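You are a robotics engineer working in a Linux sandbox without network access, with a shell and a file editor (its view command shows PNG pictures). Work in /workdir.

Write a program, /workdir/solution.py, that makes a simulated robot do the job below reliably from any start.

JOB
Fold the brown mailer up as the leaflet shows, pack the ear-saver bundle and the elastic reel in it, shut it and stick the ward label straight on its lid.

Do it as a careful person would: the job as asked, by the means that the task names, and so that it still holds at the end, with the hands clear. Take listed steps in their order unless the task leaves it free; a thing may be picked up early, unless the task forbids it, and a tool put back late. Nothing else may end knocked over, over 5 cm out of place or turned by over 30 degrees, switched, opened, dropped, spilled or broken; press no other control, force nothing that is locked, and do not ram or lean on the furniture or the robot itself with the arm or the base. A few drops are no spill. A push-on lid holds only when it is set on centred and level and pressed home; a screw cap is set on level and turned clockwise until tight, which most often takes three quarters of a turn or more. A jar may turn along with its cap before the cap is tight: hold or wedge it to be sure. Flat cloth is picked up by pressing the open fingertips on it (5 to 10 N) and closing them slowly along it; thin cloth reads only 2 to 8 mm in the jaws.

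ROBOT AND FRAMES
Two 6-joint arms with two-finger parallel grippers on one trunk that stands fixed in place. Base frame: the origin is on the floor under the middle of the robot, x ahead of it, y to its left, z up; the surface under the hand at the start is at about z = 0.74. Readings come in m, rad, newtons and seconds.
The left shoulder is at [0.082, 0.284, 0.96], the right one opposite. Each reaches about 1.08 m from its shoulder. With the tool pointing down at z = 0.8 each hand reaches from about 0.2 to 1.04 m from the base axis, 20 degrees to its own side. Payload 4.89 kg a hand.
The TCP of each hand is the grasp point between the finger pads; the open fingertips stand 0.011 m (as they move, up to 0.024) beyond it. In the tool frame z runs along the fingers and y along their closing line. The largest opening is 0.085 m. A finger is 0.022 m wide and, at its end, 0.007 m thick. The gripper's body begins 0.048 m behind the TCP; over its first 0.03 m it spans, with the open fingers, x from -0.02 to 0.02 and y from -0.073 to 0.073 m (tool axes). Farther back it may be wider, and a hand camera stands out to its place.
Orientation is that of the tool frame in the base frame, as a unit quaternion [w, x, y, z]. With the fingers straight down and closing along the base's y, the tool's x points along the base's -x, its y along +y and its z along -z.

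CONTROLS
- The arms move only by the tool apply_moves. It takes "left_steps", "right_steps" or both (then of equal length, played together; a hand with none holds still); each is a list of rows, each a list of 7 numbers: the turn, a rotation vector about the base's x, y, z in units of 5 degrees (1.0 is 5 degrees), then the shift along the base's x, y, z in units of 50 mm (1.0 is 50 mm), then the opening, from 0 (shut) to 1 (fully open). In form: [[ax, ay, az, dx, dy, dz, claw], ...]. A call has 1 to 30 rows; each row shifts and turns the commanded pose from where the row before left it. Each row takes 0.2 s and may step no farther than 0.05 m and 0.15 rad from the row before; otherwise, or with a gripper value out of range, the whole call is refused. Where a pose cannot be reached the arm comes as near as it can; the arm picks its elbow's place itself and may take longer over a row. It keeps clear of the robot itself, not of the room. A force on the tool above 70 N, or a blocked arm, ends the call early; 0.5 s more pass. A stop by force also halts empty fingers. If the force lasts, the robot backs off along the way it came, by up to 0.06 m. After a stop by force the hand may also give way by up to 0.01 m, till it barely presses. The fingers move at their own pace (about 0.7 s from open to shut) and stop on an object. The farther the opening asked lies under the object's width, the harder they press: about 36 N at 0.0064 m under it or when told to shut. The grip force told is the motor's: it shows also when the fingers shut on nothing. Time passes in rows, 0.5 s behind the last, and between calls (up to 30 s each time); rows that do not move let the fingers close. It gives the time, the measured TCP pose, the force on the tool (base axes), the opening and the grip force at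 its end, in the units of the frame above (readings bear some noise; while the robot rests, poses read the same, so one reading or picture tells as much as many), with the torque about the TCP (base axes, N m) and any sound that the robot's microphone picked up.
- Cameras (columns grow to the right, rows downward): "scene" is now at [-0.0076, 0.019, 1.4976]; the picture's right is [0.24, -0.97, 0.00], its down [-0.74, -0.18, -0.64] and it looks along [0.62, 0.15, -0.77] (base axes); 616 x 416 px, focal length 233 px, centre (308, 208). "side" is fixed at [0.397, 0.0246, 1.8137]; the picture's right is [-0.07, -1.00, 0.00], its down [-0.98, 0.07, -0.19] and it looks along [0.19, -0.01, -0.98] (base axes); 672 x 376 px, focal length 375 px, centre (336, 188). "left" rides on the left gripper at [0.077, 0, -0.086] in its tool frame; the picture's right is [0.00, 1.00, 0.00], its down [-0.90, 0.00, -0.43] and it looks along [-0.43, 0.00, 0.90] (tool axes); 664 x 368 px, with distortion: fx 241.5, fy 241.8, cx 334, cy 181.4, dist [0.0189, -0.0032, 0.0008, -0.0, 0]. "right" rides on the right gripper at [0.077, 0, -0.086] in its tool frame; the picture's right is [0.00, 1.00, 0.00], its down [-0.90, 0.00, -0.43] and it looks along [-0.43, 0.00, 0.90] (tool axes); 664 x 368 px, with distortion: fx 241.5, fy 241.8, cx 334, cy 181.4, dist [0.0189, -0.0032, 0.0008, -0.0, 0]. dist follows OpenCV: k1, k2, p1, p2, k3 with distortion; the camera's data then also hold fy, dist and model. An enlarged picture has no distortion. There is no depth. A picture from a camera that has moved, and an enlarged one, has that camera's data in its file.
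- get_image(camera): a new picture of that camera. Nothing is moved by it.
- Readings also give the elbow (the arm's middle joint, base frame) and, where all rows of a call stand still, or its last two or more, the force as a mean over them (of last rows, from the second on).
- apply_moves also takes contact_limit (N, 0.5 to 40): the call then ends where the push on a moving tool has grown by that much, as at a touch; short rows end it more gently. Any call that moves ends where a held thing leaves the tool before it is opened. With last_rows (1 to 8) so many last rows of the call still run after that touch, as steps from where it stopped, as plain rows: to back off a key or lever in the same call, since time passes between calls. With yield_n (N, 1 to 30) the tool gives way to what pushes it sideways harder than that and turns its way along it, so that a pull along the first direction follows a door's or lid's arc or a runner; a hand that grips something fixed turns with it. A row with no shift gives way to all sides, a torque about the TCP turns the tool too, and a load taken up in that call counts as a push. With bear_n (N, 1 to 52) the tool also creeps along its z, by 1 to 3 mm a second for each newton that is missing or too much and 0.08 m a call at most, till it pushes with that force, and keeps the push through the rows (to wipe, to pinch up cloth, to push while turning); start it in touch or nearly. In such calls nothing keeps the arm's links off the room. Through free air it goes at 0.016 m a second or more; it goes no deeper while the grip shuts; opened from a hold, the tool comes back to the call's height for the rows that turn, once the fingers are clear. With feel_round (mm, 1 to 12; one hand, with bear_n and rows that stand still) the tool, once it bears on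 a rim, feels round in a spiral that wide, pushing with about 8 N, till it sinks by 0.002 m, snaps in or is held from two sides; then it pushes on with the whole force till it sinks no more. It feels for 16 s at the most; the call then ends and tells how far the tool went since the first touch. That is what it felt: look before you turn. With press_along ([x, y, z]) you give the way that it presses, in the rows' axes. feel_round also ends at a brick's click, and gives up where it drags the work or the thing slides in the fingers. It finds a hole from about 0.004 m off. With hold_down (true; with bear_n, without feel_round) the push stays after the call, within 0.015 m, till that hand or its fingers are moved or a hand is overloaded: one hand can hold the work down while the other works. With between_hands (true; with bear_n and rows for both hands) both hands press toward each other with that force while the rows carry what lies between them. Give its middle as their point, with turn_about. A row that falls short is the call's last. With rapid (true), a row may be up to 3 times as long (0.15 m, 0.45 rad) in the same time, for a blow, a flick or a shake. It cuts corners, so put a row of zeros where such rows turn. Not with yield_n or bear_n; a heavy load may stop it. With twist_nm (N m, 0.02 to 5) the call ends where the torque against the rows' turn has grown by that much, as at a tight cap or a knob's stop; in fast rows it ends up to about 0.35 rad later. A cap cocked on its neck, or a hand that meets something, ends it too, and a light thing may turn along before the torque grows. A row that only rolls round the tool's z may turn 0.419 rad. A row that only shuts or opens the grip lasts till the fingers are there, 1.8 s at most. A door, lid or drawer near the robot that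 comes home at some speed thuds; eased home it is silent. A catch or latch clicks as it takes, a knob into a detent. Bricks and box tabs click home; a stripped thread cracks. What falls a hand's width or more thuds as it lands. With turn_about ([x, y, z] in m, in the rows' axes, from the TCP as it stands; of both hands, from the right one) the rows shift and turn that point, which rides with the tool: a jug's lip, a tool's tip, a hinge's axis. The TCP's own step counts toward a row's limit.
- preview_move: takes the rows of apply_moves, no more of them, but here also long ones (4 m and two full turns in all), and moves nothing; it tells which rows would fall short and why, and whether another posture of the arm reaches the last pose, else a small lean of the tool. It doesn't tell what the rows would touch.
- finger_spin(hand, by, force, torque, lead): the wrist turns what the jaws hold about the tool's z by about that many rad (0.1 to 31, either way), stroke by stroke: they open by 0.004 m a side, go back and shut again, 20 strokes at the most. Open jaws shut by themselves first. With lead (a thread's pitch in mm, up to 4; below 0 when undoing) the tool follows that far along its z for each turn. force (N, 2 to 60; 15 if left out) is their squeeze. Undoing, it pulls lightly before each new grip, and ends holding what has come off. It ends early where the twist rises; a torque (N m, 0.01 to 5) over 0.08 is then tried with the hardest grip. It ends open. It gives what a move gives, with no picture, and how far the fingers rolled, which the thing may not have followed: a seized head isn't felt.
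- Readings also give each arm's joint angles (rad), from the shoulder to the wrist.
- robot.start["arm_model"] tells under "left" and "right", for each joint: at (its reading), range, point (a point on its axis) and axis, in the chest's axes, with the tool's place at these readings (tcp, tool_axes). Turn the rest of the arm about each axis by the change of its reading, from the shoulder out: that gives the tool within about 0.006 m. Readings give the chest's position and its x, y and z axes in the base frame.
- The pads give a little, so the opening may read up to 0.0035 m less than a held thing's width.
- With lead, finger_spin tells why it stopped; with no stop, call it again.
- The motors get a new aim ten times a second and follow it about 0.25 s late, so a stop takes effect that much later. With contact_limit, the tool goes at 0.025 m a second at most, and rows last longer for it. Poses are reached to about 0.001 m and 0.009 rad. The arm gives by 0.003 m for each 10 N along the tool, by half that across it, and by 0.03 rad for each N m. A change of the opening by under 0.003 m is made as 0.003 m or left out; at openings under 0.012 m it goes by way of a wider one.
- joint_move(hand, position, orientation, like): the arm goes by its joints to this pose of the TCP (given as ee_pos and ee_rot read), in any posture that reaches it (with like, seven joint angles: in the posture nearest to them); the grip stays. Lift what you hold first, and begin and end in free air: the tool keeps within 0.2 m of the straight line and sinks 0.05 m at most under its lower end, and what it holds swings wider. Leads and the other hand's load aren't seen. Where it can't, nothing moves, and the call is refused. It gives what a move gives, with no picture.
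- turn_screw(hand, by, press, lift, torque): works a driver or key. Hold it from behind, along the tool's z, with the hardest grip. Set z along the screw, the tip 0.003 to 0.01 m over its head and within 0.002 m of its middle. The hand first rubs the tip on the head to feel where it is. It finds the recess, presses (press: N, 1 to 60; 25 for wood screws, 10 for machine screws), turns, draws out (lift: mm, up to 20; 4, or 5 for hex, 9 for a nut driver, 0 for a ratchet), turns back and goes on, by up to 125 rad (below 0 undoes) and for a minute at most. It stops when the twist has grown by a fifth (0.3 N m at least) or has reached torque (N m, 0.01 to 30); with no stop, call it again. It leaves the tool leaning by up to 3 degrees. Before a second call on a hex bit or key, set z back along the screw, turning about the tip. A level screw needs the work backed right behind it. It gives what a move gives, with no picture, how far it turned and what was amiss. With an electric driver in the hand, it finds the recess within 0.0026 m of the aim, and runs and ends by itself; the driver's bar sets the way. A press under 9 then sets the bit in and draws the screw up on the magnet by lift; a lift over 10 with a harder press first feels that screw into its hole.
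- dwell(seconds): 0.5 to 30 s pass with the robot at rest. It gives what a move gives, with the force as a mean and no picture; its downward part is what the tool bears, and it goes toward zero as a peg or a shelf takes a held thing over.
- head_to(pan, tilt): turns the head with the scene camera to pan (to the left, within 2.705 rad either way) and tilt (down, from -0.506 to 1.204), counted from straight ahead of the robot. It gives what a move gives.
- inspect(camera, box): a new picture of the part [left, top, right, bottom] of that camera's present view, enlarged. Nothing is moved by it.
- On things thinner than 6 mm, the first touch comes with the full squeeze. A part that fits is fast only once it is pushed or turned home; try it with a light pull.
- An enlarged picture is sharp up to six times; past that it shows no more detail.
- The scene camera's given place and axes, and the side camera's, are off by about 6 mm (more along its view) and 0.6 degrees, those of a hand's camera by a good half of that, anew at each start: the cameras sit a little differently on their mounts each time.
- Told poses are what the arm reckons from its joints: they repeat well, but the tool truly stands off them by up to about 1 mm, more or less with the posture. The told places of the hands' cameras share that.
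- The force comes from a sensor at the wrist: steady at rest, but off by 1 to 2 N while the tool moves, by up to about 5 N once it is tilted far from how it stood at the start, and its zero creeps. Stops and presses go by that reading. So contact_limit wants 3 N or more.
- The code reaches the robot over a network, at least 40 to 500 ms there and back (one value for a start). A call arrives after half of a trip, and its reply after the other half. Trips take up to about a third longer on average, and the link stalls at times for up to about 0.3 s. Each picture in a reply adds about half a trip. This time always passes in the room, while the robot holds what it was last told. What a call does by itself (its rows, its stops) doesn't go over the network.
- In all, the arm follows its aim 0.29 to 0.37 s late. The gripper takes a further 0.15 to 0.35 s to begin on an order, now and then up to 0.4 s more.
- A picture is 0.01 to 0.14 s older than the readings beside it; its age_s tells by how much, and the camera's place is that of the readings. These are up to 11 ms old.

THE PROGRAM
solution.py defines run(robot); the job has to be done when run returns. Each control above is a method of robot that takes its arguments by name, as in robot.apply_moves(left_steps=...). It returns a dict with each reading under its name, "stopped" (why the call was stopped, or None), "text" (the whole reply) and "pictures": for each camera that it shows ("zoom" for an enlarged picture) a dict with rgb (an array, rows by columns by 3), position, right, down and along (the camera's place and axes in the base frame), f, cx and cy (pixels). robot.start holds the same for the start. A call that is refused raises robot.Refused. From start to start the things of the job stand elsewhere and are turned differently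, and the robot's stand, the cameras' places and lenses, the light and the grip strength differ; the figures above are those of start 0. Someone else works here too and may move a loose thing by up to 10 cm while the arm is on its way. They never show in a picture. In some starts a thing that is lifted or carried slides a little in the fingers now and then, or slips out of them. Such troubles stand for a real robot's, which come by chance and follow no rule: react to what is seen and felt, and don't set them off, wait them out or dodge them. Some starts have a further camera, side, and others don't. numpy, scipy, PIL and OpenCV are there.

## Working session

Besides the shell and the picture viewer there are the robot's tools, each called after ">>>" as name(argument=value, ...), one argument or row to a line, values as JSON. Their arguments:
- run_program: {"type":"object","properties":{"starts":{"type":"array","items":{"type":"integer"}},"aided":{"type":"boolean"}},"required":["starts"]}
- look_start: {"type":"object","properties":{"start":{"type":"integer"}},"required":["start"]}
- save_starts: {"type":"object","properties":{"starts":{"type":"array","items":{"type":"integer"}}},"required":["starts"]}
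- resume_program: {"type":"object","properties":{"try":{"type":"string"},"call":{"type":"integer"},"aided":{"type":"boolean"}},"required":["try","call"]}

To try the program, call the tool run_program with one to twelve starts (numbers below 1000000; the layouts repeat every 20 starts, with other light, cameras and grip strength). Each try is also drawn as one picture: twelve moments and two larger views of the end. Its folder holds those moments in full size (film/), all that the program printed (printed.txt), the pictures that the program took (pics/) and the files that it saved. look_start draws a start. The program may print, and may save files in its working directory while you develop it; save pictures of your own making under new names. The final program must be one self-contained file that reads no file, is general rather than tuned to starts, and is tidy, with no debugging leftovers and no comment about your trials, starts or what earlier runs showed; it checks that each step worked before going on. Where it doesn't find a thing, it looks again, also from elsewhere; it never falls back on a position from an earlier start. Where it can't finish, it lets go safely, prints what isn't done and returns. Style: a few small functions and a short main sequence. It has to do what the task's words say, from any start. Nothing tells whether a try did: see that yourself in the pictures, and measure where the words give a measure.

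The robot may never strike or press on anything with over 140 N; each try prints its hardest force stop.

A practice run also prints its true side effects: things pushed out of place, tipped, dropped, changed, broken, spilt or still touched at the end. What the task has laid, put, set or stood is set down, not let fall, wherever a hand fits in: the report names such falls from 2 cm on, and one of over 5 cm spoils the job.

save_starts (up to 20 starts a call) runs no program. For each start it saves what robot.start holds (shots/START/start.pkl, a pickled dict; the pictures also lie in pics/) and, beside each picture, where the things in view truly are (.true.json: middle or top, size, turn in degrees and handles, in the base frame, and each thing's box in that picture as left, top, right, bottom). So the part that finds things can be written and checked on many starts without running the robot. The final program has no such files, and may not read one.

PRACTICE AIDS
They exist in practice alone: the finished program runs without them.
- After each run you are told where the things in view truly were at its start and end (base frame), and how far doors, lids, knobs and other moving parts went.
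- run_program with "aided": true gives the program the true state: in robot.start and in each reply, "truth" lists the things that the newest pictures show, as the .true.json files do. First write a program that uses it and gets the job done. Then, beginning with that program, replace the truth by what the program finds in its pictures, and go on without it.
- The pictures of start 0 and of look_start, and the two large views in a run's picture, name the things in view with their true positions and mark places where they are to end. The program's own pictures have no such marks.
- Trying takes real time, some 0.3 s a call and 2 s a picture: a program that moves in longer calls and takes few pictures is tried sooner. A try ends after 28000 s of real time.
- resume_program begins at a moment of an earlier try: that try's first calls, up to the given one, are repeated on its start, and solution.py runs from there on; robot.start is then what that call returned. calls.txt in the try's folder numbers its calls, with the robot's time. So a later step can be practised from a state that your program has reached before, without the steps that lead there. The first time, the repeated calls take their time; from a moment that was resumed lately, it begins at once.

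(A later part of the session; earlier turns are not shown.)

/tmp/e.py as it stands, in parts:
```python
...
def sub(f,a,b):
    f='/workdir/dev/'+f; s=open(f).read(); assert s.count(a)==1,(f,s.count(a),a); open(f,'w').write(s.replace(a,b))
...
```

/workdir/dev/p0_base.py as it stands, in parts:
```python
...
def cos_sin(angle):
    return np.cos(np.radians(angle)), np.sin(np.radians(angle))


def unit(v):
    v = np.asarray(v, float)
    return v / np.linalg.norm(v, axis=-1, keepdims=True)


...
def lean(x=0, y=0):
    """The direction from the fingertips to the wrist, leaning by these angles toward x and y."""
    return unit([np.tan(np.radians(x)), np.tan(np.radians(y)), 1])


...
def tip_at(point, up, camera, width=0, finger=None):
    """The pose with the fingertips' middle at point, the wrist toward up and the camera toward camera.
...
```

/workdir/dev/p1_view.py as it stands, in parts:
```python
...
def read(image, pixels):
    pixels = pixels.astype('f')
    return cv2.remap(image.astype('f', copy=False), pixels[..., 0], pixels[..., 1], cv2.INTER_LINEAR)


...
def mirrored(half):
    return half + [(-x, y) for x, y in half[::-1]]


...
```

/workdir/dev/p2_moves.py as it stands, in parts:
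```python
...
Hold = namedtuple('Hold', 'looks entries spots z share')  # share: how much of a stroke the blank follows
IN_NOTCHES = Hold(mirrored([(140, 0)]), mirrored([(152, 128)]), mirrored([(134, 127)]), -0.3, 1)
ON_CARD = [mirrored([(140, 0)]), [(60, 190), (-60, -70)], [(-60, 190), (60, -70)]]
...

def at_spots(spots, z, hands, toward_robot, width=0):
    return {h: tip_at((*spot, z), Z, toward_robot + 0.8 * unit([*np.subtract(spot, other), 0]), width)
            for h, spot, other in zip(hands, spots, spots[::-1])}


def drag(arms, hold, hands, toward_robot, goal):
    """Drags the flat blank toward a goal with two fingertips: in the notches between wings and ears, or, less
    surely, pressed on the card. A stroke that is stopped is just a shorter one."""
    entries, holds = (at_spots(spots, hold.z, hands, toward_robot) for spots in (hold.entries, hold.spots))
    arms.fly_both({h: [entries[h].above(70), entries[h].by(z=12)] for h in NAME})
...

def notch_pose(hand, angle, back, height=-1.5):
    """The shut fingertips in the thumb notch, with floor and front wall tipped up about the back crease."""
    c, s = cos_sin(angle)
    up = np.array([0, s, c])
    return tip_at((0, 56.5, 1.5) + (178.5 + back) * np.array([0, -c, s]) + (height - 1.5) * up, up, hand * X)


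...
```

```bash
cd /workdir; cat dev/p3_plan.py dev/p5_job.py
```

```text
# ---------------------------------------------------------------- finding room to work

def bare_table(view):
    """The pixels of smooth and pale regions."""
    shade = cv2.GaussianBlur(view.light, (0, 0), 1) + 0.01
    rough = cv2.morphologyEx(shade, cv2.MORPH_GRADIENT, round_kernel(2)) / shade
    bare = np.zeros(shade.shape, 'u1')
    for roughest, darkest in ((0.1, 0.8), (0.05, 0.9)):
        labels, count = ndimage.label((shade > 0.5) & (view.brown < 0.45) & (rough < roughest) & (view.clear > 0))
        bare |= np.r_[False, ndimage.mean(shade, labels, np.arange(1, count + 1)) > darkest][labels]
    return cv2.dilate(bare, round_kernel(2))


class Room:
    """Where the table is and what stands on it, as distances on a grid."""
    CELL, TALL = 8, 280
    GRID = level_grid((700, 0), 1200, CELL, TABLE)

    def __init__(self, views, known):
        """Reads the table from pictures. Whatever is on it besides the known solids counts as tall."""
        bare, covered = np.zeros((2,) + self.GRID.shape[:2])
        for view in views:
            open_view, plain = view.clear * (1 - cv2.dilate(view.silhouette(known), round_kernel(6))), bare_table(view)
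            bare += view.sample(view.clear * plain, self.GRID) > 0.5
            covered += view.sample(open_view * (1 - plain), self.GRID) > 0.5
        things = cv2.dilate(footprint(known, self.GRID), round_kernel(6)) > 0
        bare = cv2.morphologyEx((bare > covered).astype('u1'), cv2.MORPH_OPEN, round_kernel(2)) > 0
        labels, _ = ndimage.label(bare | things)
        places = self.GRID[bare & (labels == np.bincount(labels[things]).argmax())]
        table = footprint([places], self.GRID) > 0
        free = cv2.morphologyEx((bare | things).astype('u1'), cv2.MORPH_OPEN, round_kernel(5))
        tall = cv2.morphologyEx(self.behind_edge(places) * (1 - free), cv2.MORPH_OPEN, round_kernel(3))
        self.support = self.distance(~table)
        self.things = {'tall': (self.TALL, self.distance(tall > 0)),
                       'robot': (60, self.distance(self.GRID[..., 0] < 160))}

    def behind_edge(self, places):
        """The cells that may be table: those behind the longest edge that the seen part turns to the robot."""
        corners = cv2.approxPolyDP(cv2.convexHull(places[:, :2].astype('f')), 12, True)[:, 0]
        edges = np.roll(corners, -1, 0) - corners
        facing = corners[:, 0] * edges[:, 1] - corners[:, 1] * edges[:, 0] < 0
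        along = unit([*edges[np.argmax(np.linalg.norm(edges, axis=1) * facing)], 0])
        inside = np.ones(self.GRID.shape[:2], 'u1')
        for axis in (along, np.cross(Z, along)):
            low, high = (places @ axis).min(), (places @ axis).max()
            inside &= ((self.GRID @ axis > low + 25) | (high < 0)) & ((self.GRID @ axis < high - 25) | (low > 0))
        return inside

    def distance(self, mask):
        """How far each cell lies outside the mask; below zero inside it."""
        return ((ndimage.distance_transform_edt(~mask) - ndimage.distance_transform_edt(mask)) * self.CELL).astype('f')

    def distance_from(self, solids):
        return self.distance(footprint(solids, self.GRID) > 0)

    def put(self, name, solids):
        self.things[name] = np.vstack(solids)[:, 2].max() - TABLE, self.distance_from(solids)

    def look_up(self, field, points):
        cells = ((points[..., :2] - self.GRID[0, 0, :2]) / self.CELL + 0.5).astype(int).clip(0, len(field) - 1)
        return field[cells[..., 1], cells[..., 0]]

    def clearance(self, points, ignoring=()):
        """How far points are from the things that stand on the table."""
        gaps = []
        for height, field in map(self.things.get, set(self.things) - set(ignoring)):
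            aside, over = self.look_up(field, points), points[..., 2] - TABLE - height
            gaps.append(np.where(over > 0, np.hypot(np.maximum(aside, 0), over), aside))
        return np.min(gaps, axis=0)


class Rehearsal(Arms):
    """Goes through moves without the robot, to tell how much room the arms would have to spare."""

    def __init__(self, shoulder, start, moves=None, frame=Frame(0, 0, 0)):
        self.shoulder, self.frame, self.clicks, self.aims, self.moments = shoulder, frame, 0, {}, []
        self.play({h: [self.frame.pose_to_base(pose)] for h, pose in start.items()})
        if moves:
            moves(self)
        kept, marks = [], np.zeros((0, 3 * len(start), 3))
        for moment in self.moments:
            mark = [pose.p + pose.R @ arm for pose in moment.values() for arm in (0 * Z, -240 * Z, 80 * X)]
            if (np.linalg.norm(marks - mark, axis=2).max(1) > 45).all():
                kept.append(moment)
                marks = np.r_[marks, [mark]]
        self.poses = {h: Pose(*map(np.array, zip(*(moment[h] for moment in kept)))) for h in start}
        tips = np.array([pose.tip + side * pose.R[:, 1] * pose.width / 2
                         for moment in self.moments for pose in moment.values() for side in NAME])
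        self.tips = tips[np.unique((tips / 12).round(), axis=0, return_index=True)[1]]

    def play(self, paths, **options):
        for row in zip(*paths.values()):
            self.aims.update(zip(paths, row))
            self.moments.append({h: self.aim(h) for h in self.aims})

    def force(self, hand):
        return np.zeros(3)

    def settle(self, hand):
        pass

    def wait(self, seconds):
        pass

    def postures(self, places):
        return {h: posture(h, self.shoulder[h], carried(places, poses.p), turn(Z, places[:, 2])[:, None] @ poses.R)
                for h, poses in self.poses.items()}

    def spares(self, room, places, ignoring=()):
        """The room that is left to each limit, for each place of the frame and each moment."""
        arms, places = self.postures(np.atleast_2d(places)), np.atleast_2d(places)
        spare = [room.look_up(room.support, carried(places, self.tips[self.tips[:, 2] < 5])) - 5,
                 room.clearance(carried(places, self.tips), ignoring) - 10]
        for hand, (balls, radii, span, roll) in arms.items():
            spare += [790 - span, span - 185, 4 * (168 - np.abs(roll)),
                      gap_between(balls[..., :13, :], radii[:13], balls[..., -9:, :], radii[-9:]) - 20,
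                      (room.clearance(balls[..., :-9, :], ignoring) - radii[:-9]).min(-1) - 5]
            if -hand in arms:
                spare.append(gap_between(balls, radii, arms[-hand].balls[..., 10:, :], radii[10:]) - 25)
        return spare

    def hands_apart(self):
        """The gap between the two hands at each moment."""
        left, right = (posture(h, self.shoulder[h], *self.poses[h][:2]) for h in NAME)
        return gap_between(left.balls[:, :10], left.radii[:10], right.balls[:, :10], right.radii[:10])

    def leeway(self, room, places, ignoring=()):
        """For each place of the frame, the least room that is left anywhere."""
        return np.hstack(self.spares(room, places, ignoring)).min(1)

    def low_parts(self, place, height=35):
        """Solids that cover where the arms come below this height."""
        parts = [(tip, 12) for tip in Frame(*place).to_base(self.tips)]
        for arm in self.postures(place[None]).values():
            parts += [part for balls in arm.balls[0] for part in zip(balls, arm.radii)]
        return [ball + disc(radius, 0, 0) for ball, radius in parts if ball[2] - radius < TABLE + height]


def carried(places, points):
    """Points of a frame that stands at each of the places (x, y, yaw), in the base frame."""
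    return points @ np.swapaxes(turn(Z, places[:, 2]), 1, 2) + (places * (1, 1, 0) + TABLE * Z)[:, None]


def outline(solids):
    points = along_edges(solids, edge_samples(solids))
    return points[np.unique((points / 22).round(), axis=0, return_index=True)[1]]


Slide = namedtuple('Slide', 'worth leeway way')


class Slides:
    """The places to which the mailer can be slid from where it is, and the effort that it takes."""
    PIVOT, STEPS = np.array([0, 50, 0]), np.array([20, 20, 7.5])
    LATTICE = np.moveaxis(np.mgrid[-16:17, -16:17, -24:25], 0, -1)

    def __init__(self, room, frame, solids, ignoring):
        pivots = self.LATTICE.reshape(-1, 3) * self.STEPS + (*frame.to_base(self.PIVOT)[:2], frame.yaw)
        self.places, points = pivots - turn(Z, pivots[:, 2]) @ self.PIVOT, outline(solids)
        self.spare = np.concatenate([np.minimum(
            room.clearance(carried(part, points), ignoring).min(1),
            room.look_up(room.support, carried(part, block(-60, 60, 0, 80, 0, 0))).min(1))
            for part in np.array_split(self.places, 60)])
        toll = np.interp(self.spare, (-20, 5, 30), (2000, 120, 20)).reshape(self.LATTICE.shape[:3])
        self.effort = np.where(self.LATTICE.any(-1), np.inf, 0)
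        for _ in range(70):
            self.effort = np.minimum(self.effort, ndimage.minimum_filter(self.effort, 3) + toll
                                     + 0.1 * np.linalg.norm(self.LATTICE, axis=-1))

    def best(self, leeway, reluctance=10):
        """The slide to the place where leeway(places) is best for the effort."""
        def worth(spare, effort):
            return np.interp(spare, (-500, 4, 18), (-1500, 4, 18)) - reluctance * (effort > 0) - effort / 60

        effort = self.effort.ravel()
        hope = worth(self.spare + 5, effort)
        best = (-np.inf, 0, 0)
        for part in np.array_split(np.argsort(-hope)[:12000], 200):
            if hope[part[0]] < best[0]:
                break
            spare = np.minimum(leeway(self.places[part]), self.spare[part] + 5)
            best = max(best, *zip(worth(spare, effort[part]), spare, part))
        return Slide(*best[:2], self.way_to(best[2]))

    def way_to(self, number):
        """The places from the present one to this one, in straight stretches of at most five steps."""
        shape = self.effort.shape
        way, spare = [np.array(np.unravel_index(number, shape))], self.spare.reshape(shape)
        while self.effort[tuple(way[0])] > 0:
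            near = (way[0] + np.argwhere(np.ones((3, 3, 3))) - 1).clip(0, np.subtract(shape, 1))
            way.insert(0, near[self.effort[tuple(near.T)].argmin()])

        def least(cells):
            return min(15, spare[tuple(np.round(cells).astype(int).T)].min())

        corners = [0]
        while corners[-1] < len(way) - 1:
            i = corners[-1]
            corners.append(max(k for k in range(i + 1, min(i + 6, len(way)))
                               if least(np.linspace(way[i], way[k], k - i + 1)) >= least(way[i:k + 1])))
        return self.places.reshape(*shape, 3)[tuple(np.array(way)[corners].T)]


# ---------------------------------------------------------------- the job

@contextmanager
def recovering(bench):
    """If what is done in here fails, the hands let go and come back to look at the mailer."""
    try:
        yield
    except Failed:
        let_go(bench.arms)
        bench.watch()


def fold_walls(bench):
    """Stands the front and the back wall up."""
    arms = bench.arms
    hand = bench.make_room(wall_moves, (RIGHT, LEFT))
    bench.calibrate()
    for _ in range(9):
        with recovering(bench):
            fold_front(arms, hand)
        bench.folds.update(front=65, back=28)
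        bench.measure([hand], 'front', 'back')
        if bench.folds['front'] > 45 and bench.folds['back'] > 6:
            break
    else:
        raise Failed('the front wall did not come up')
    for _ in range(3):
        with recovering(bench):
            fold_back(arms, -hand)
        bench.folds.update({'back': 90, ('back ear', LEFT): -35, ('back ear', RIGHT): -35})
        bench.measure(NAME, 'front', 'back', 'lid')
        if bench.folds['back'] > 76:
            return
    raise Failed('the back wall does not stay up')


def fold_side(bench, hand, hold, lift):
    """Folds one side's ears in and rolls its wall over them, while the other hand holds the box."""
    arms, clicks = bench.arms, bench.arms.clicks
    for _ in range(4):
        with recovering(bench):
            bench.folds['front'] = 90
            bench.measure([hand], 'back')
            if bench.folds.get(('outer wall', hand), 0) < 25:
                fold_ears(arms, hand)
                bench.folds.update({('front ear', hand): 80, ('back ear', hand): 80})
                bench.measure([hand], 'back')
            raise_side(arms, hand, lift)
            roll_side(arms, hand)
            if arms.clicks == clicks:
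                raise Failed('no click')
            break
        bench.measure(NAME, 'front', ('outer wall', hand))
        hold(arms, -hand)
        if arms.clicks > clicks:
            break
    else:
        raise Failed(f'the {NAME[hand]} side wall did not click home')
    for panel in ('front ear', 'back ear', 'outer wall', 'wall top', 'inner wall'):
        bench.folds[panel, hand] = 90


def fold_sides(bench):
    """Folds both side walls. The box is held by its front wall for the first, and by the first for the second."""
    arms = bench.arms
    first = bench.make_room(side_moves, (LEFT, RIGHT))
    bench.measure(NAME, 'front', 'back')
    pinch_front(arms, -first)
    fold_side(bench, first, pinch_front, 45)
    pinch_side(arms, first)
    unpinch(arms, -first)
    fold_side(bench, -first, pinch_side, 30)
    withdraw(arms, -first)
    unpinch(arms, first)
    bench.folds.update(front=90, back=90)
    bench.measure(NAME, 'lid', 'tuck')


def pack(bench):
    """Lays the items in the box."""
    packers = {item: bench.best_grip(item, NAME)[1] for item in ITEMS}
    bench.make_room(packing_moves, [packers], margin=85)
    for item, hand in packers.items():
        pack_item(bench, item, hand)


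def lay_in_box(bench, item, hand):
    """Takes an item, from the table or from a wrong place in the box, and sets it down at its place there.
    Returns whether it is seen in the box afterward."""
    arms, place = bench.arms, bench.in_frame(bench.places[item])
    if (np.abs(place[:2]) < (100, 55)).all():
        take_in_box(arms, hand, item, place)
    else:
        hand = bench.pick(item)
        bench.bring(hand, way_in(item, hand))
    pose = packing_pose(item, hand, PACKED[item])
    if bench.holds(hand, item):
        set_down(arms, hand, pose)
    arms.fly(hand, [pose.above(110, 85).by(y=-15)])
    seen = bench.find_in_box(item, hand)
    withdraw(arms, hand)
    return seen


def pack_item(bench, item, hand):
    """Gets an item to its place in the box, clear of where the wings and the tuck flap will go."""
    for _ in range(5):
        seen = False
        with recovering(bench):
            seen = lay_in_box(bench, item, hand)
        if not seen:
            bench.seek(item)
        bench.watch()
        bench.measure(NAME)
        off = bench.in_frame(bench.places[item]) - PACKED[item]
        if (np.abs([*off[:2], wrap(off[2], 180)]) <= PLAY[item]).all():
            bench.room.things.pop(item, None)
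            return
    raise Failed(f'the {item} is not at its place in the box')


def ways_to_peel(bench):
    """The hands, corners and pitches with which the label can best be peeled off, each with the distances
    from the ground that its arm then needs."""
    room, feeder = bench.room, bench.places['feeder']
    rehearsals = {way: Rehearsal(bench.arms.shoulder, {way[0]: before_feeder(way[1])}, lambda a: peel_label(a, *way))
                  for way in product(NAME, (RIGHT, LEFT), (24, 35, 45))}
    worths = {way: min(10, rehearsal.leeway(room, feeder, ['feeder', *MAILER])[0]) - way[2] / 3
              for way, rehearsal in rehearsals.items()}
    return {way: room.distance_from(rehearsals[way].low_parts(feeder, 70)) for way in worths
            if worths[way] >= max(worths.values())}


def gather_flaps(bench, hand):
    """Folds the lid's wings and its tuck flap. This hand is left holding lid and tuck flap."""
    arms = bench.arms
    for _ in range(3):
        with recovering(bench):
            fold_wings(arms, hand)
            bench.folds.update({('wing', h): 103 for h in NAME})
            fold_tuck(arms, hand)
            bench.folds.update(tuck=110, lid=4)
            if abs(arms.measured(hand).width - arms.aim(hand).width) > 5:
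                raise Failed('the tuck flap has slipped')
            bench.measure([-hand], 'lid')
            return
        bench.measure(NAME, 'lid', 'tuck')
    raise Failed('the tuck flap does not stay in the fingers')


def shut(bench):
    """Brings the box to where it can be shut and labelled, shuts the lid with wings and tuck flap inside, and
    looks from above whether it stays so."""
    def clear_of_peeling(option, places):
        return bench.room.look_up(peels[option[1]], carried(places, outline([SHUT_BOX]))).min(1)

    arms, peels = bench.arms, ways_to_peel(bench)
    hand, bench.peel = bench.make_room(closing_moves, list(product(NAME, peels)), clear_of_peeling)
    viewer = -bench.peel[0]
    gather_flaps(bench, hand)
    shut_lid(arms, hand)
    press_lid_home(arms, hand)
    bench.folds.update(tuck=90, lid=90)
    arms.fly(viewer, [over_label(viewer).by(z=70)])
    bench.measure([viewer], 'lid', 'tuck')
    if bench.folds['lid'] < 80 and bench.folds['tuck'] < 70:
        raise Failed('the lid does not stay shut')
    bench.folds.update(tuck=90, lid=90)
    arms.fly(viewer, [watch(viewer)])
    bench.measure(NAME)


def fetch_label(bench):
    """Peels the label off its feeder and holds it over the lid."""
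    arms, (hand, side, _), box = bench.arms, bench.peel, bench.arms.frame
    for _ in range(4):
        arms.frame = Frame(*bench.places['feeder'])
        bench.travel({hand: before_feeder(side)}, 200, lambda a: peel_label(a, *bench.peel), ['feeder'])
        views = bench.look(hand)
        if not bench.find('feeder', views, arms.frame.place, 250):
            raise Failed('the label feeder is not to be seen')
        if (np.abs(bench.in_frame(bench.places['feeder'])[:2]) < 10).all():
            break
    arms.frame = Frame(*bench.places['feeder'])
    off = fit_label(views, arms.frame, LABEL_ON_FEEDER)
    if off is None:
        raise Failed('there is no label on the feeder')
    arms.frame = Frame(*arms.frame.to_base((*off[:2], 0))[:2], arms.frame.yaw + off[2])
    peel_label(arms, *bench.peel)
    arms.frame = box
    bench.travel({hand: over_lid(side, 55), -hand: watch(-hand)}, 170)


def stick_label(bench):
    """Sticks the label straight on the lid."""
    arms, (hand, side, _) = bench.arms, bench.peel
    for _ in range(3):
        fetch_label(bench)
        bench.measure([-hand])
        arms.travel({-hand: over_label(-hand)}, 180)
        arms.fly(hand, [over_lid(side, 55)])
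        off = fit_label(bench.look(-hand), arms.frame, LABEL_ON_LID + (0, 5.5, 56), 30)
        if off is not None:
            break
        withdraw(arms, -hand)
    else:
        raise Failed('the label does not come off the feeder')
    lay_label(arms, hand, side, off)
    press_label(arms, -hand)
    views = bench.look(-hand)
    withdraw(arms, -hand)
    bench.measure(NAME, 'lid')
    off = fit_label(views, arms.frame, LABEL_ON_LID)
    if off is None or abs(off[2]) > 5:
        raise Failed('the label does not lie straight on the lid')


STAGES = [('finding the things', Bench.survey), ('folding front and back wall', fold_walls),
          ('folding the side walls', fold_sides), ('packing', pack), ('shutting the lid', shut),
          ('sticking the label on', stick_label)]


def run(robot):
    bench = Bench(Arms(robot))
    for number, (name, stage) in enumerate(STAGES):
        try:
            stage(bench)
        except Exception as trouble:
            let_go(bench.arms)
            print(f'Stopped: {trouble}. Not done:', ', '.join(left for left, _ in STAGES[number:]) + '.')
            return
        print(f'Done: {name}.')
    print('The mailer is folded, packed, shut and labelled.')
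```

```bash
cd /workdir; cat dev/p4_bench.py; cat dev/w.py; cat /tmp/e.py
```

```text
# ---------------------------------------------------------------- the bench: what lies where

class Bench:
    """Keeps track of the mailer and the things round it, and moves them to make room."""

    def __init__(self, arms):
        self.arms, self.room = arms, None
        self.mount_errors = {h: np.zeros(6) for h in NAME}
        self.folds, self.places = {}, {}
        self.middle = np.mean([arms.aim(h).tip[1] for h in NAME])
        self.peel = None

    def look(self, *hands):
        """New pictures from these hands' cameras, with the robot's own parts left out."""
        views, arms = [], self.arms
        for hand in hands:
            view = View(arms.robot.get_image(camera=NAME[hand])['pictures'][NAME[hand]], hand, self.mount_errors[hand])
            view.hide_fingers(arms.measured(hand))
            for h in NAME:
                arm, first = posture(h, arms.shoulder[h], *arms.measured(h)[:2]), 10 * (h == hand)
                view.hide_balls(arm.balls[first:], arm.radii[first:])
            views.append(view)
        return views

    def find(self, name, views, around, radius):
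        """Looks for a thing on the table, and notes where it is. Returns whether it was seen."""
        thing = THINGS[name]
        thing = thing._replace(least_score=thing.least_score * np.interp(radius, (170, 400), (0.8, 1)))
        grid = level_grid(around, radius, 3, TABLE + thing.level)
        allowed = self.room.look_up(self.room.support, grid) > -20
        allowed &= np.any([np.linalg.norm(grid - self.arms.shoulder[h], axis=-1) < 1100 for h in NAME], axis=0)
        if name in self.places:
            allowed &= self.room.look_up(self.room.things['tall'][1], grid) > -20
        place = locate(views, thing, grid, allowed)
        if place is not None:
            self.places[name] = facing_label(views, place) if name == 'feeder' else place
            self.room.put(name, standing(thing.solids, place))
        return place is not None

    def find_in_box(self, item, hand):
        """Looks for an item from a hand that stands over the box. Returns whether it was seen."""
        views, frame = self.look(hand), self.arms.frame
        if item == 'reel':
            place = reel_in_box(views[0], frame)
        else:
            grid = level_grid(frame.origin, 150, 3, TABLE + 13)
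            place = locate(views, THINGS[item], grid, (np.abs(frame.from_base(grid)) < 48).all(-1))
        if place is not None:
            self.places[item] = place
        return place is not None

    def overviews(self):
        """Yields pictures of the table from high above, from one place after another."""
        arms, aside = self.arms, np.sign(self.middle + 200)
        for y in self.middle + aside * np.array([0, -200, 120]):
            views = []
            for x, z, tilt in ((400, 470, 0), (500, 490, -25)):
                poses = {h: tip_at((x, y - h * 270, TABLE + z), lean(tilt), -X, 85) for h in NAME}
                arms.travel({h: arms.frame.pose_from_base(poses[h]) for h in NAME}, 400)
                views += self.look(*NAME)
            yield views

    def survey(self):
        """Finds the blank, the things and the free table."""
        views = []
        for more in self.overviews():
            views, self.places = views + more, {}
            place = locate(views, BLANK, level_grid((600, self.middle), 800, 5, TABLE))
            if place is None:
                continue
            place = self.fit_mounts(views, place)
            self.room = Room(views, standing(BLANK.solids, place))
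            if all(self.find(name, views, place, 700) for name in THINGS):
                known = {name: standing(THINGS[name].solids, self.places[name]) for name in THINGS}
                self.room = Room(views, sum(known.values(), standing(BLANK.solids, place)))
                self.arms.frame = Frame(*place)
                for name, solids in known.items():
                    self.room.put(name, solids)
                return
        raise Failed('not all things were found')

    def seek(self, name):
        """Looks all over the table for a thing that is not where it was."""
        for views in self.overviews():
            if any(self.find(name, some, self.arms.frame.place, 700) for some in [views] + [[view] for view in views]):
                return
        raise Failed(f'the {name} is not to be seen')

    def fit_mounts(self, views, place):
        """Finds how the cameras sit on their mounts, from pictures of the flat blank. Returns its place."""
        def shape(numbers):
            self.mount_errors = {LEFT: numbers[3:9], RIGHT: numbers[9:]}
            for view in views:
                view.correct(self.mount_errors[view.hand])
            return standing(BLANK.solids, numbers)

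        doubt = [10, 10, 3] + [3, 3, 3, 0.4, 0.4, 0.4] * 2
        numbers, _ = fit(views, 'brown', shape, [*place] + [0] * 12, doubt, (10, 6, 4, 3))
        shape(numbers)
        return numbers[:3]

    def calibrate(self):
        """Fits the cameras' mounts and the blank's place closely, from near by."""
        views = []
        for poses in calibration_poses():
            self.arms.fly_both({h: [pose] for h, pose in poses.items()})
            views += self.look(*NAME)
        place = sweep(views, 'brown', lambda n: standing(BLANK.solids, n), self.arms.frame.place, (100, 100, 25))
        self.arms.frame = Frame(*self.fit_mounts(views, place))

    def measure(self, hands, *creases):
        """Finds where the mailer lies and how far these creases are folded, from where the hands stand."""
        views = self.look(*hands)

        def shape(numbers):
            return standing(mailer({**self.folds, **dict(zip(creases, numbers[3:]))}), numbers)

        guess, results = [*self.arms.frame.place, *(self.folds.get(c, 0) for c in creases)], []
        for spans in ((15, 15, 4), (50, 50, 15), (120, 120, 45)):
            start = sweep(views, 'brown', shape, guess, [*spans] + [80] * len(creases))
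            results.append(fit(views, 'brown', shape, start, [8, 8, 3] + [10] * len(creases), (6, 4, 3)))
            if results[-1][1] > 0.7:
                break
        numbers, agreement = max(results, key=lambda result: result[1])
        if agreement < 0.35:
            raise Failed('the mailer does not look as it should')
        self.arms.frame = Frame(*numbers[:3])
        self.folds.update(zip(creases, numbers[3:]))
        if self.folds:
            self.room.put('box', standing([SHUT_BOX], numbers))
            self.room.put('lid', [solid for name, solid in zip(PANELS, shape(numbers)) if name in LID])
        return agreement

    def rehearse(self, start, moves=None):
        """Goes through moves from these poses, while the other hand stays where it is."""
        return Rehearsal(self.arms.shoulder, {h: start.get(h, self.arms.aim(h)) for h in NAME}, moves, self.arms.frame)

    def leeway(self, start, moves=None, ignoring=()):
        return self.rehearse(start, moves).leeway(self.room, self.arms.frame.place, ignoring)[0]

    def aside(self, hand, part=1):
        """A pose this part of the way from where a hand is to high before its own shoulder."""
        arms = self.arms
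        tip = arms.aim(hand).tip
        tip += part * (arms.frame.from_base(arms.shoulder[hand] + (320, 0, 180)) - tip)
        return tip_at(tip, Z, -X @ arms.frame.R, arms.aims[hand].width).above(240)

    def travel(self, goals, height, then=lambda arms: None, ignoring=()):
        """Takes the roomiest way to the goals. A hand that would hinder the other, then too, first stands aside."""
        def go(arms, away, higher, bend, step=45):
            if away:
                arms.travel({h: poses[away] for h, poses in asides.items()}, 240, 0, step)
            arms.travel(goals, height + higher, bend, step)

        def cost(away, higher, bend):
            rehearsal = self.rehearse({}, lambda arms: (go(arms, away, higher, bend), then(arms)))
            spare = np.hstack(rehearsal.spares(self.room, self.arms.frame.place, ignoring))[0]
            spare = np.r_[spare, rehearsal.hands_apart() - 35]
            return (np.maximum(0, 15 - spare) ** 2).sum() / 15 + 8 * away + higher / 10 + abs(bend) / 20

        asides = {h: [self.aside(h, part) for part in np.linspace(0, 1, 4)] for h in NAME if -h in goals}
        ways = [(0, 0, 0)] if cost(0, 0, 0) < 5 else product(range(4), (0, 110), (0, 120, -120))
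        least, way = min((cost(*way), way) for way in ways)
        go(self.arms, *way, 45 if least < 80 else 20)

    def make_room(self, moves, options, limit=lambda option, places: np.inf, margin=0):
        """Brings the mailer to where there is room for moves(arms, option), under a further limit and this margin
        from the items' middles. Returns the option to take."""
        def leeway(rehearsal, option, ignoring, places):
            points = carried(places, rim)[..., :2]
            gaps = [np.linalg.norm(points - self.places[item][:2], axis=-1).min(1) - margin
                    for item in set(loose) - set(ignoring)]
            support = self.room.look_up(self.room.support, carried(places, FLOOR)).min(1) + 5
            for_arms = rehearsal.leeway(self.room, places, ignoring)
            return reduce(np.minimum, [for_arms, limit(option, places), support, *gaps])

        def best(ignoring):
            slides = Slides(self.room, arms.frame, mailer(self.folds), ignoring)
            reluctance = 10 + attempt * (7 if self.folds else 2)
            plans = [slides.best(partial(leeway, r, option, ignoring), reluctance)
                     for r, option in zip(rehearsals, options)]
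            return max(zip(plans, rehearsals, options), key=lambda choice: choice[0].worth)

        arms, rim = self.arms, outline(mailer(self.folds))
        loose = [item for item in ITEMS if item in self.room.things]
        rehearsals = [Rehearsal(arms.shoulder, {h: watch(h) for h in NAME}, lambda a: moves(a, option))
                      for option in options]
        for attempt in range(16):
            plan, _, option = best(MAILER)
            if loose and plan.worth < -12 and attempt < 6:
                other, rehearsal, _ = best(MAILER + ITEMS)
                if other.worth > plan.worth + 12 and self.clear_away(loose, self.ground(other.way, rehearsal, margin)):
                    continue
            if len(plan.way) == 1:
                break
            try:
                if self.folds:
                    self.slide_along(plan.way[1:])
                else:
                    self.drag_to(plan.way[1])
            except Failed:
                let_go(arms)
            self.measure(NAME)
        if plan.leeway < -25:
            raise Failed('there is no room to work')
        self.watch()
        return option

    def watch(self):
        """Brings both hands to where they look at the mailer."""
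        if any(np.linalg.norm(self.arms.aim(h).p - watch(h).p) > 12 for h in NAME):
            self.travel({h: watch(h) for h in NAME}, 240 if self.folds else 220)

    def slide_along(self, way):
        """Slides the mailer through these places, with the hand that has more room at its front wall."""
        self.watch()
        slide(self.arms, max(NAME, key=lambda h: self.leeway({}, lambda arms: pinch_front(arms, h), MAILER)), way)

    def drag_to(self, goal):
        """One stroke that drags the flat blank toward a goal, in the surest way for which there is room."""
        arms = self.arms
        toward_robot = -X @ arms.frame.R

        def start(hold, hands):
            return at_spots(hold.looks, 220, hands, toward_robot, 85)

        def worth(hold, hands):
            rehearsal = self.rehearse(start(hold, hands), lambda a: drag(a, hold, hands, toward_robot, goal))
            support, *others = rehearsal.spares(self.room, arms.frame.place)
            spare = np.hstack(others).min()
            return min(0, spare) + spare / 50 + min(0, support.min()) * (1.1 - hold.share) + 25 * hold.share

        hold, hands = max(product(HOLDS, permutations(NAME)), key=lambda way: worth(*way))
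        self.travel(start(hold, hands), 220)
        self.measure(NAME)
        drag(arms, hold, hands, toward_robot, goal)
        arms.frame = Frame(*arms.frame.place + hold.share * (goal - arms.frame.place))

    def in_frame(self, place):
        return np.array([*self.arms.frame.from_base((*place[:2], TABLE))[:2], place[2] - self.arms.frame.yaw])

    def ways_to_grip(self, item, place):
        turns = (0, 180) if item == 'bundle' else range(0, 360, 30)
        return [self.in_frame(place + (0, 0, angle)) for angle in turns]

    def best_grip(self, item, hands):
        """The grip on an item that leaves most room: that room, the hand and the item's place in the frame."""
        def leeway(hand, spot):
            pose = grip_pose(item, spot).by(z=15)
            start = {hand: pose.above(200), -hand: self.aside(-hand)}
            spare = self.leeway(start, lambda arms: arms.fly(hand, [pose]), [item])
            distance = np.linalg.norm(self.arms.aim(hand).p - pose.p)
            return min(40, spare) - abs(self.arms.roll(hand, pose)) / 20 - distance / 30

        spots = self.ways_to_grip(item, self.places[item])
        return max((leeway(hand, spot), hand, tuple(spot)) for hand in hands for spot in spots)

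    def approach(self, item, hands):
        """Brings the hand that has most room for it high over an item. Returns the hand."""
        if item == 'bundle' and 'reel' in self.room.things:
            fingers = standing([block(-15, 15, -38, 38, 0, 0)], self.places[item])
            self.clear_away(['reel'], self.room.distance_from(fingers))
        leeway, hand, spot = self.best_grip(item, hands)
        if leeway < -50:
            raise Failed(f'the {item} is out of reach')
        pose = grip_pose(item, spot)
        self.travel({hand: pose.above(200)}, 250, lambda arms: arms.fly(hand, [pose]), [item])
        return hand

    def nearest_grip(self, item, hand):
        poses = [grip_pose(item, spot) for spot in self.ways_to_grip(item, self.places[item])]
        return max(poses, key=lambda pose: pose.R[:, 0] @ self.arms.aim(hand).R[:, 0])

    def grip(self, item, hand):
        """Comes down round an item, grips it and lifts it. Returns whether the hand has it."""
        arms, pose, tight = self.arms, self.nearest_grip(item, hand), GRIPS[item][0] - SQUEEZE
        if not arms.move(hand, [pose.above(34), pose], 5, contact_limit=6):
            arms.move(hand, [pose.by(width=tight)] * 3)
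            arms.fly(hand, [pose.by(z=40, width=tight)], 15)
            if self.holds(hand, item):
                return True
            arms.move(hand, [pose.by(z=12, width=tight), pose.by(z=12), pose.by(z=12)], 10)
        arms.fly(hand, [arms.aim(hand).above(60)])
        return False

    def pick(self, item, hands=NAME):
        """Picks an item up, looking again till it lies still under the fingers. Returns the hand."""
        planned = None
        for _ in range(14):
            seen = self.places[item]
            if planned is None or np.linalg.norm(seen[:2] - planned[:2]) > 25:
                hand, planned, height = self.approach(item, hands), seen, 200
            else:
                self.arms.fly(hand, [self.nearest_grip(item, hand).above(height)])
            if not self.find(item, self.look(hand), seen, 130 + height):
                if height > 300:
                    self.seek(item)
                    planned = None
                height = 330 if height > 40 else 200
            elif height > 40 or np.linalg.norm(self.places[item][:2] - seen[:2]) > 6:
                height = 40
            elif self.grip(item, hand):
                del self.room.things[item]
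                return hand
            else:
                height = 200
        raise Failed(f'the {item} could not be picked up')

    def holds(self, hand, item):
        return 1.5 - SQUEEZE < self.arms.measured(hand).width - GRIPS[item][0] < 5.5

    def ground(self, way, rehearsal, margin):
        """The distances from the ground that the mailer needs on its way, and the hands at its end."""
        between = [place for a, b in zip(way, way[1:]) for place in np.linspace(a, b, 5)] + [way[-1]]
        needed = sum((standing(mailer(self.folds), place) for place in between), rehearsal.low_parts(way[-1]))
        beside = self.room.distance_from(standing(mailer(self.folds), way[-1]))
        return np.minimum(self.room.distance_from(needed), beside + 20 - margin)

    def leeway_at(self, spots, hand, item):
        """The room that a hand has to set an item down at each spot, with the other hand standing aside."""
        arms, pose = self.arms, grip_pose(item, (0, 0, 0))
        rehearsal = Rehearsal(arms.shoulder, {hand: pose}, lambda a: a.fly(hand, [pose.above(200)], 200))
        arm = rehearsal.postures(spots)[hand]
        other = posture(-hand, arms.shoulder[-hand], *arms.frame.pose_to_base(self.aside(-hand))[:2])
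        gaps = gap_between(arm.balls, arm.radii, other.balls, other.radii).min(1)
        return np.minimum(rehearsal.leeway(self.room, spots, [item]), gaps - 40)

    def clear_away(self, items, needed):
        """Moves those items that lie on needed ground to freer spots. Returns whether it moved any."""
        room, moved = self.room, False
        for item in items:
            place, points = self.places[item], outline(THINGS[item].solids)
            now = room.look_up(needed, carried(place[None], points)).min()
            if now > 10:
                continue
            spots = np.mgrid[-600:601:20, -600:601:20, 0:360:30].reshape(3, -1).T + place * (1, 1, 0)
            lying = carried(spots, points)
            spare = np.min([room.clearance(lying, [item]), room.look_up(room.support, lying) - 8,
                            room.look_up(needed, lying)], axis=(0, 2))
            spots, spare = spots[spare > max(now + 20, 10)], spare[spare > max(now + 20, 10)]
            if not len(spots):
                continue
            reach = {h: self.leeway_at(spots, h, item) for h in NAME}
            hands = [h for h in NAME if reach[h].max() > 10 and self.best_grip(item, [h])[0] > -15]
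            if hands:
                hand = self.pick(item, hands)
                distances = np.linalg.norm((spots - place)[:, :2], axis=1)
                worth = np.minimum(np.minimum(spare, reach[hand]), 35) - distances / 40
                self.carry(hand, item, spots[worth.argmax()])
                moved = True
        return moved

    def bring(self, hand, poses):
        """Takes what a hand holds to the first of these poses and on through them: low, unless the lid is near."""
        arms = self.arms
        way = arms.frame.to_base(np.linspace(arms.aim(hand).tip, poses[0].tip, 40))
        near_lid = self.folds and self.room.look_up(self.room.things['lid'][1], way).min() < 105
        self.travel({hand: poses[0]}, 265 if near_lid else 110, lambda a: a.fly(hand, poses[1:]))
        arms.fly(hand, poses[1:], 30)

    def carry(self, hand, item, spot):
        """Sets the item that a hand holds down at a spot of the table, and sees where it has come to lie."""
        arms = self.arms
        pose = grip_pose(item, self.in_frame(spot)).by(width=arms.aims[hand].width)
        self.bring(hand, [pose.above(50)])
        if self.holds(hand, item):
            set_down(arms, hand, pose)
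        arms.fly(hand, [arms.aim(hand).above(240, 85)])
        if not self.find(item, self.look(hand), spot, 250):
            self.seek(item)




# ======== dev wrapper: logs, truth, checkpoints
import sys,os,glob,pickle,time,traceback,inspect as _insp
from PIL import Image as _Im
START=int(os.getcwd().split('start')[-1].split('_')[0]); LOG=open('log.txt','w'); TRACE=open('trace.pkl','wb'); TR={}; SEEN=set(); NCALL=[0]; BENCH=[]
def P(*a): print(*a,file=LOG,flush=True)
def V(v,d=0): return '['+' '.join(f'%.{d}f'%x for x in v)+']'
TN={'bundle':'ear-saver bundle','reel':'elastic reel','feeder':'ward label','mailer':'brown mailer'}
def tplace(n):
    t=TR.get(TN[n])
    if not(t and TN[n] in SEEN): return None
    p=np.array([t['centre'][0]*1e3,t['centre'][1]*1e3,t['yaw']])
    if n=='feeder': p[:2]=Frame(*p).to_base((0,47.5,0))[:2]
    return p
def angles(): return ' '.join(f"{''.join(x[0] for x in k.split())}={TR[k]['now']:.0f}" for k in sorted(SEEN) if 'now' in TR[k] and abs(TR[k]['now'])>1.5 and not 86<TR[k]['now']<95)
def terr(n,pl,fr):
    t=tplace(n)
    if t is None: return ''
    e=np.array(pl)-t; return 'err'+V([*(np.r_[e[:2],0]@fr.R)[:2],wrap(e[2],{'bundle':180,'reel':1e-3}.get(n,360))],1)+(f" tilt{TR[TN[n]]['tilt']}" if TR[TN[n]]['tilt'] else '')
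class Proxy:
    def __init__(s,r): s.r=r; s.start=r.start; s.Refused=r.Refused
    def __getattr__(s,k):
        f=getattr(s.r,k)
        def g(**kw):
            NCALL[0]+=1; r=f(**kw)
            if k!='get_image': pickle.dump((NCALL[0],' '.join(x.name for x in traceback.extract_stack()[-9:-1] if x.name!='g'),kw,{a:b for a,b in r.items() if a not in('pictures','truth','text')}),TRACE); TRACE.flush()
            if k=='get_image':
                for t in r.get('truth') or []: n=t['name'].replace('brown mailer ',''); TR[n]=t; SEEN.add(n)
            else:
                SEEN.clear()
                if r.get('stopped') and 'by as much as' not in r['stopped']: P(f'  #{NCALL[0]} STOP',r['stopped'][8:75])
                for l in r['text'].splitlines():
                    if 'heard' in l: P(f'  #{NCALL[0]}',l[:60])
            return r
        return g
def hook(owner,name,after):
    f=getattr(owner,name) if owner else globals()[name]
    def g(*a,**k):
        r=f(*a,**k)
        if not isinstance(a[0],Rehearsal): after(r,*a,**k)
        return r
    setattr(owner,name,g) if owner else globals().__setitem__(name,g)
def peek(tag,arms):
    if not AIDED[0]: return
    arms.robot.get_image(camera='side' if 'side' in CAMS else 'scene'); P(f' #{NCALL[0]} {tag}',angles(),terr('mailer',arms.frame.place,arms.frame))
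AIDED=[False]; CAMS=[]
def _keep(r,b,*hands): pickle.dump(dict(frame=b.arms.frame.place,folds=dict(b.folds),mount=b.mount_errors,poses={h:tuple(b.arms.measured(h)) for h in NAME},pics=[(v.hand,v.picture) for v in r],truth={k:TR[k] for k in SEEN}),open(f'look{NCALL[0]:03d}.pkl','wb'))
_vi=View.__init__
def _vinit(s,picture,*a): _vi(s,picture,*a); s.picture=picture
View.__init__=_vinit
hook(Bench,'look',_keep)
hook(Bench,'measure',lambda r,b,h,*c:P(f'#{NCALL[0]} meas',V(b.arms.frame.place),'q%.2f'%r,terr('mailer',b.arms.frame.place,b.arms.frame),V([b.folds[k] for k in c]) if c else '',angles() if c else ''))
hook(Bench,'calibrate',lambda r,b:P(f'#{NCALL[0]} cal',terr('mailer',b.arms.frame.place,b.arms.frame)))
hook(Bench,'find',lambda r,b,n,*a:P(f'#{NCALL[0]} find',n,V(b.in_frame(b.places[n]))+terr(n,b.places[n],b.arms.frame) if r else 'NOT SEEN'))
TERMS=['sup','tip']+[h+t for h in 'LR' for t in('far','near','roll','self','room','arm')]
def _room(o,b,mv,*a,**k):
    r=Rehearsal(b.arms.shoulder,{h:watch(h) for h in NAME},lambda a:mv(a,o)); sp=r.spares(b.room,b.arms.frame.place,MAILER)
    P(f'#{NCALL[0]} room',V(b.arms.frame.place),o,','.join(t+'%.0f'%s.min() for t,s in zip(TERMS,sp) if s.size and s.min()<15))
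hook(Bench,'find_in_box',lambda r,b,n,*a:P(f'#{NCALL[0]} inbox',n,V(b.in_frame(b.places[n]))+terr(n,b.places[n],b.arms.frame) if r else 'NOT SEEN'))
hook(Bench,'make_room',_room)
hook(Bench,'carry',lambda r,b,h,i,s:P(f'#{NCALL[0]} carried',i,V(s)))
hook(Bench,'drag_to',lambda r,b,g:P(f'#{NCALL[0]}  drag',V(g),'' if np.allclose(g,b.arms.frame.place) else 'NOTE card'))
hook(None,'fit_label',lambda r,v,f,*a:P(f'#{NCALL[0]} label',r if r is None else V(r,1)))
hook(None,'let_go',lambda r,a:P(f'#{NCALL[0]} NOTE let go:',sys.exc_info()[1]))
PEEK=['fold_ears','roll_side','fold_wings','shut_lid']
for _n in PEEK: hook(None,_n,lambda r,arms,*a,_n=_n:peek(_n,arms))
def run(robot):
    AIDED[0]='truth' in robot.start; CAMS[:]=robot.start.get('pictures') or ['scene']; px=Proxy(robot); b=Bench(Arms(px)); i0=0; t0=time.time()
    if robot.start['time']>0:
        for f in sorted(glob.glob(f'/workdir/runs/*start{START}*/ck_*.pkl')):
            d=pickle.load(open(f,'rb'))
            if abs(d['time']-robot.start['time'])<0.051 and np.allclose(d['pos'],robot.start['left_ee_pos']+robot.start['right_ee_pos'],atol=3e-4): D=d
        b.__dict__.update(D['bench']); b.room=Room.__new__(Room); b.room.__dict__.update(D['room']); b.arms.frame=Frame(*D['frame']); b.arms.aims={h:Pose(*p) for h,p in D['aims'].items()}
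        NCALL[0]=D['n']; i0=D['i']+1; CAMS[:]=D['cams']
    for i,(name,f) in list(enumerate(STAGES))[i0:]:
        try: f(b)
        except Exception as e:
            P(f'#{NCALL[0]} FAIL',repr(e)[:160],'@',' '.join(x.name for x in traceback.extract_tb(e.__traceback__)[1:] if x.name!='g'),'' if isinstance(e,Failed) else traceback.extract_tb(e.__traceback__)[-1].lineno)
            peek('end',b.arms); let_go(b.arms); break
        b.arms.wait(0.5); r=b.arms.reply
        pickle.dump(dict(i=i,n=NCALL[0],time=r['time'],pos=r['left_ee_pos']+r['right_ee_pos'],bench={k:v for k,v in b.__dict__.items() if k not in('arms','room')},room=b.room.__dict__,frame=b.arms.frame.place,aims={h:tuple(p) for h,p in b.arms.aims.items()},cams=list(CAMS)),open(f'ck_{i}.pkl','wb'))
        P(f'== {i} call {NCALL[0]} t={r["time"]:.0f} wall={time.time()-t0:.0f}')
        if i==globals().get('STOP'): break
import sys; sys.path.insert(0,'/workdir/dev')
def sub(f,a,b):
    f='/workdir/dev/'+f; s=open(f).read(); assert s.count(a)==1,(f,s.count(a),a); open(f,'w').write(s.replace(a,b))
def cut(f,a,b,new=''):
    f='/workdir/dev/'+f; s=open(f).read(); i=s.index(a); j=s.index(b,i); open(f,'w').write(s[:i]+new+s[j:]); return s[i:j]
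```

```bash
cd /workdir; mkdir -p dev/bak076; cp dev/p*.py dev/bak076/; cat > /tmp/a.py <<'EOF'
exec(open('/tmp/e.py').read())
sub('p2_moves.py','''def at_spots(spots, z, hands, toward_robot, width=0):
    return {h: tip_at((*spot, z), Z, toward_robot + 0.8 * unit([*np.subtract(spot, other), 0]), width)
            for h, spot, other in zip(hands, spots, spots[::-1])}
''','''def at_spots(spots, z, hands, toward_robot, width=0):
    """The fingertips of both hands at two spots. They lean a little, so that only one finger rubs on the table."""
    def at(spot, outward):
        camera = toward_robot + 0.8 * outward
        closing = unit(np.cross(Z, camera))
        return tip_at((*spot, z), Z + np.copysign(0.07, closing @ outward) * closing, camera, width)

    return {h: at(spot, unit([*np.subtract(spot, other), 0])) for h, spot, other in zip(hands, spots, spots[::-1])}
''')
sub('p2_moves.py',"mirrored([(134, 127)]), -0.3, 1)","mirrored([(134, 127)]), 0, 1)")
sub('p2_moves.py','''def notch_pose(hand, angle, back, height=-1.5):
    """The shut fingertips in the thumb notch, with floor and front wall tipped up about the back crease."""
    c, s = cos_sin(angle)
    up = np.array([0, s, c])
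    return tip_at((0, 56.5, 1.5) + (178.5 + back) * np.array([0, -c, s]) + (height - 1.5) * up, up, hand * X)
''','''def notch_pose(hand, angle, back, height=-1.1):
    """The shut fingertips in the thumb notch, with floor and front wall tipped up about the back crease."""
    c, s = cos_sin(angle)
    point = (0, 56.5, 1.5) + (178.5 + back) * np.array([0, -c, s]) + (height - 1.5) * np.array([0, s, c])
    return tip_at(point, lean(0, angle - 4), hand * X)
''')
EOF
python /tmp/a.py; dev/mkd "STOP=1"; echo ok; cat dev/lq
```

```text
ok
#!/usr/bin/env python3
import sys,glob,re,os
R='/workdir/runs/'; n=int(sys.argv[1]) if len(sys.argv)>1 else max(int(d[:3]) for d in os.listdir(R) if d[:3].isdigit())
for d in sorted(glob.glob(R+'%03d_*'%n)):
    out=[]; dr=0
    for l in open(d+'/log.txt'):
        L=l; l=' '.join(l.split()); e=re.search(r'err\[(\S+) (\S+) (\S+)\]',l); q=re.search(r' q(\d\.\d+)',l)
        big=e and (max(abs(float(e[1])),abs(float(e[2])))>4.5 or abs(float(e[3]))>2.5) and out
        if '  drag ' in L: out.append('d'); continue
        if l.startswith('=='): out.append('|%s:%s'%(l.split()[1],l.split()[3])); last=l; continue
        if 'heard' in l: out.append('c%d'%l.count('click') if 'click' in l else l); continue
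        if 'left the tool' in l: continue
        if ' room ' in l: out.append(l.split('room',1)[1].replace(', ',',')); continue
        if re.search('FAIL|STOP|NOT SEEN|carried|label|end |NOTE',l) or (any(o[0]=='|' for o in out) and (big or (q and float(q[1])<0.5))): out.append('\n  '+l[:230])
    print(os.path.basename(d),*out)
```

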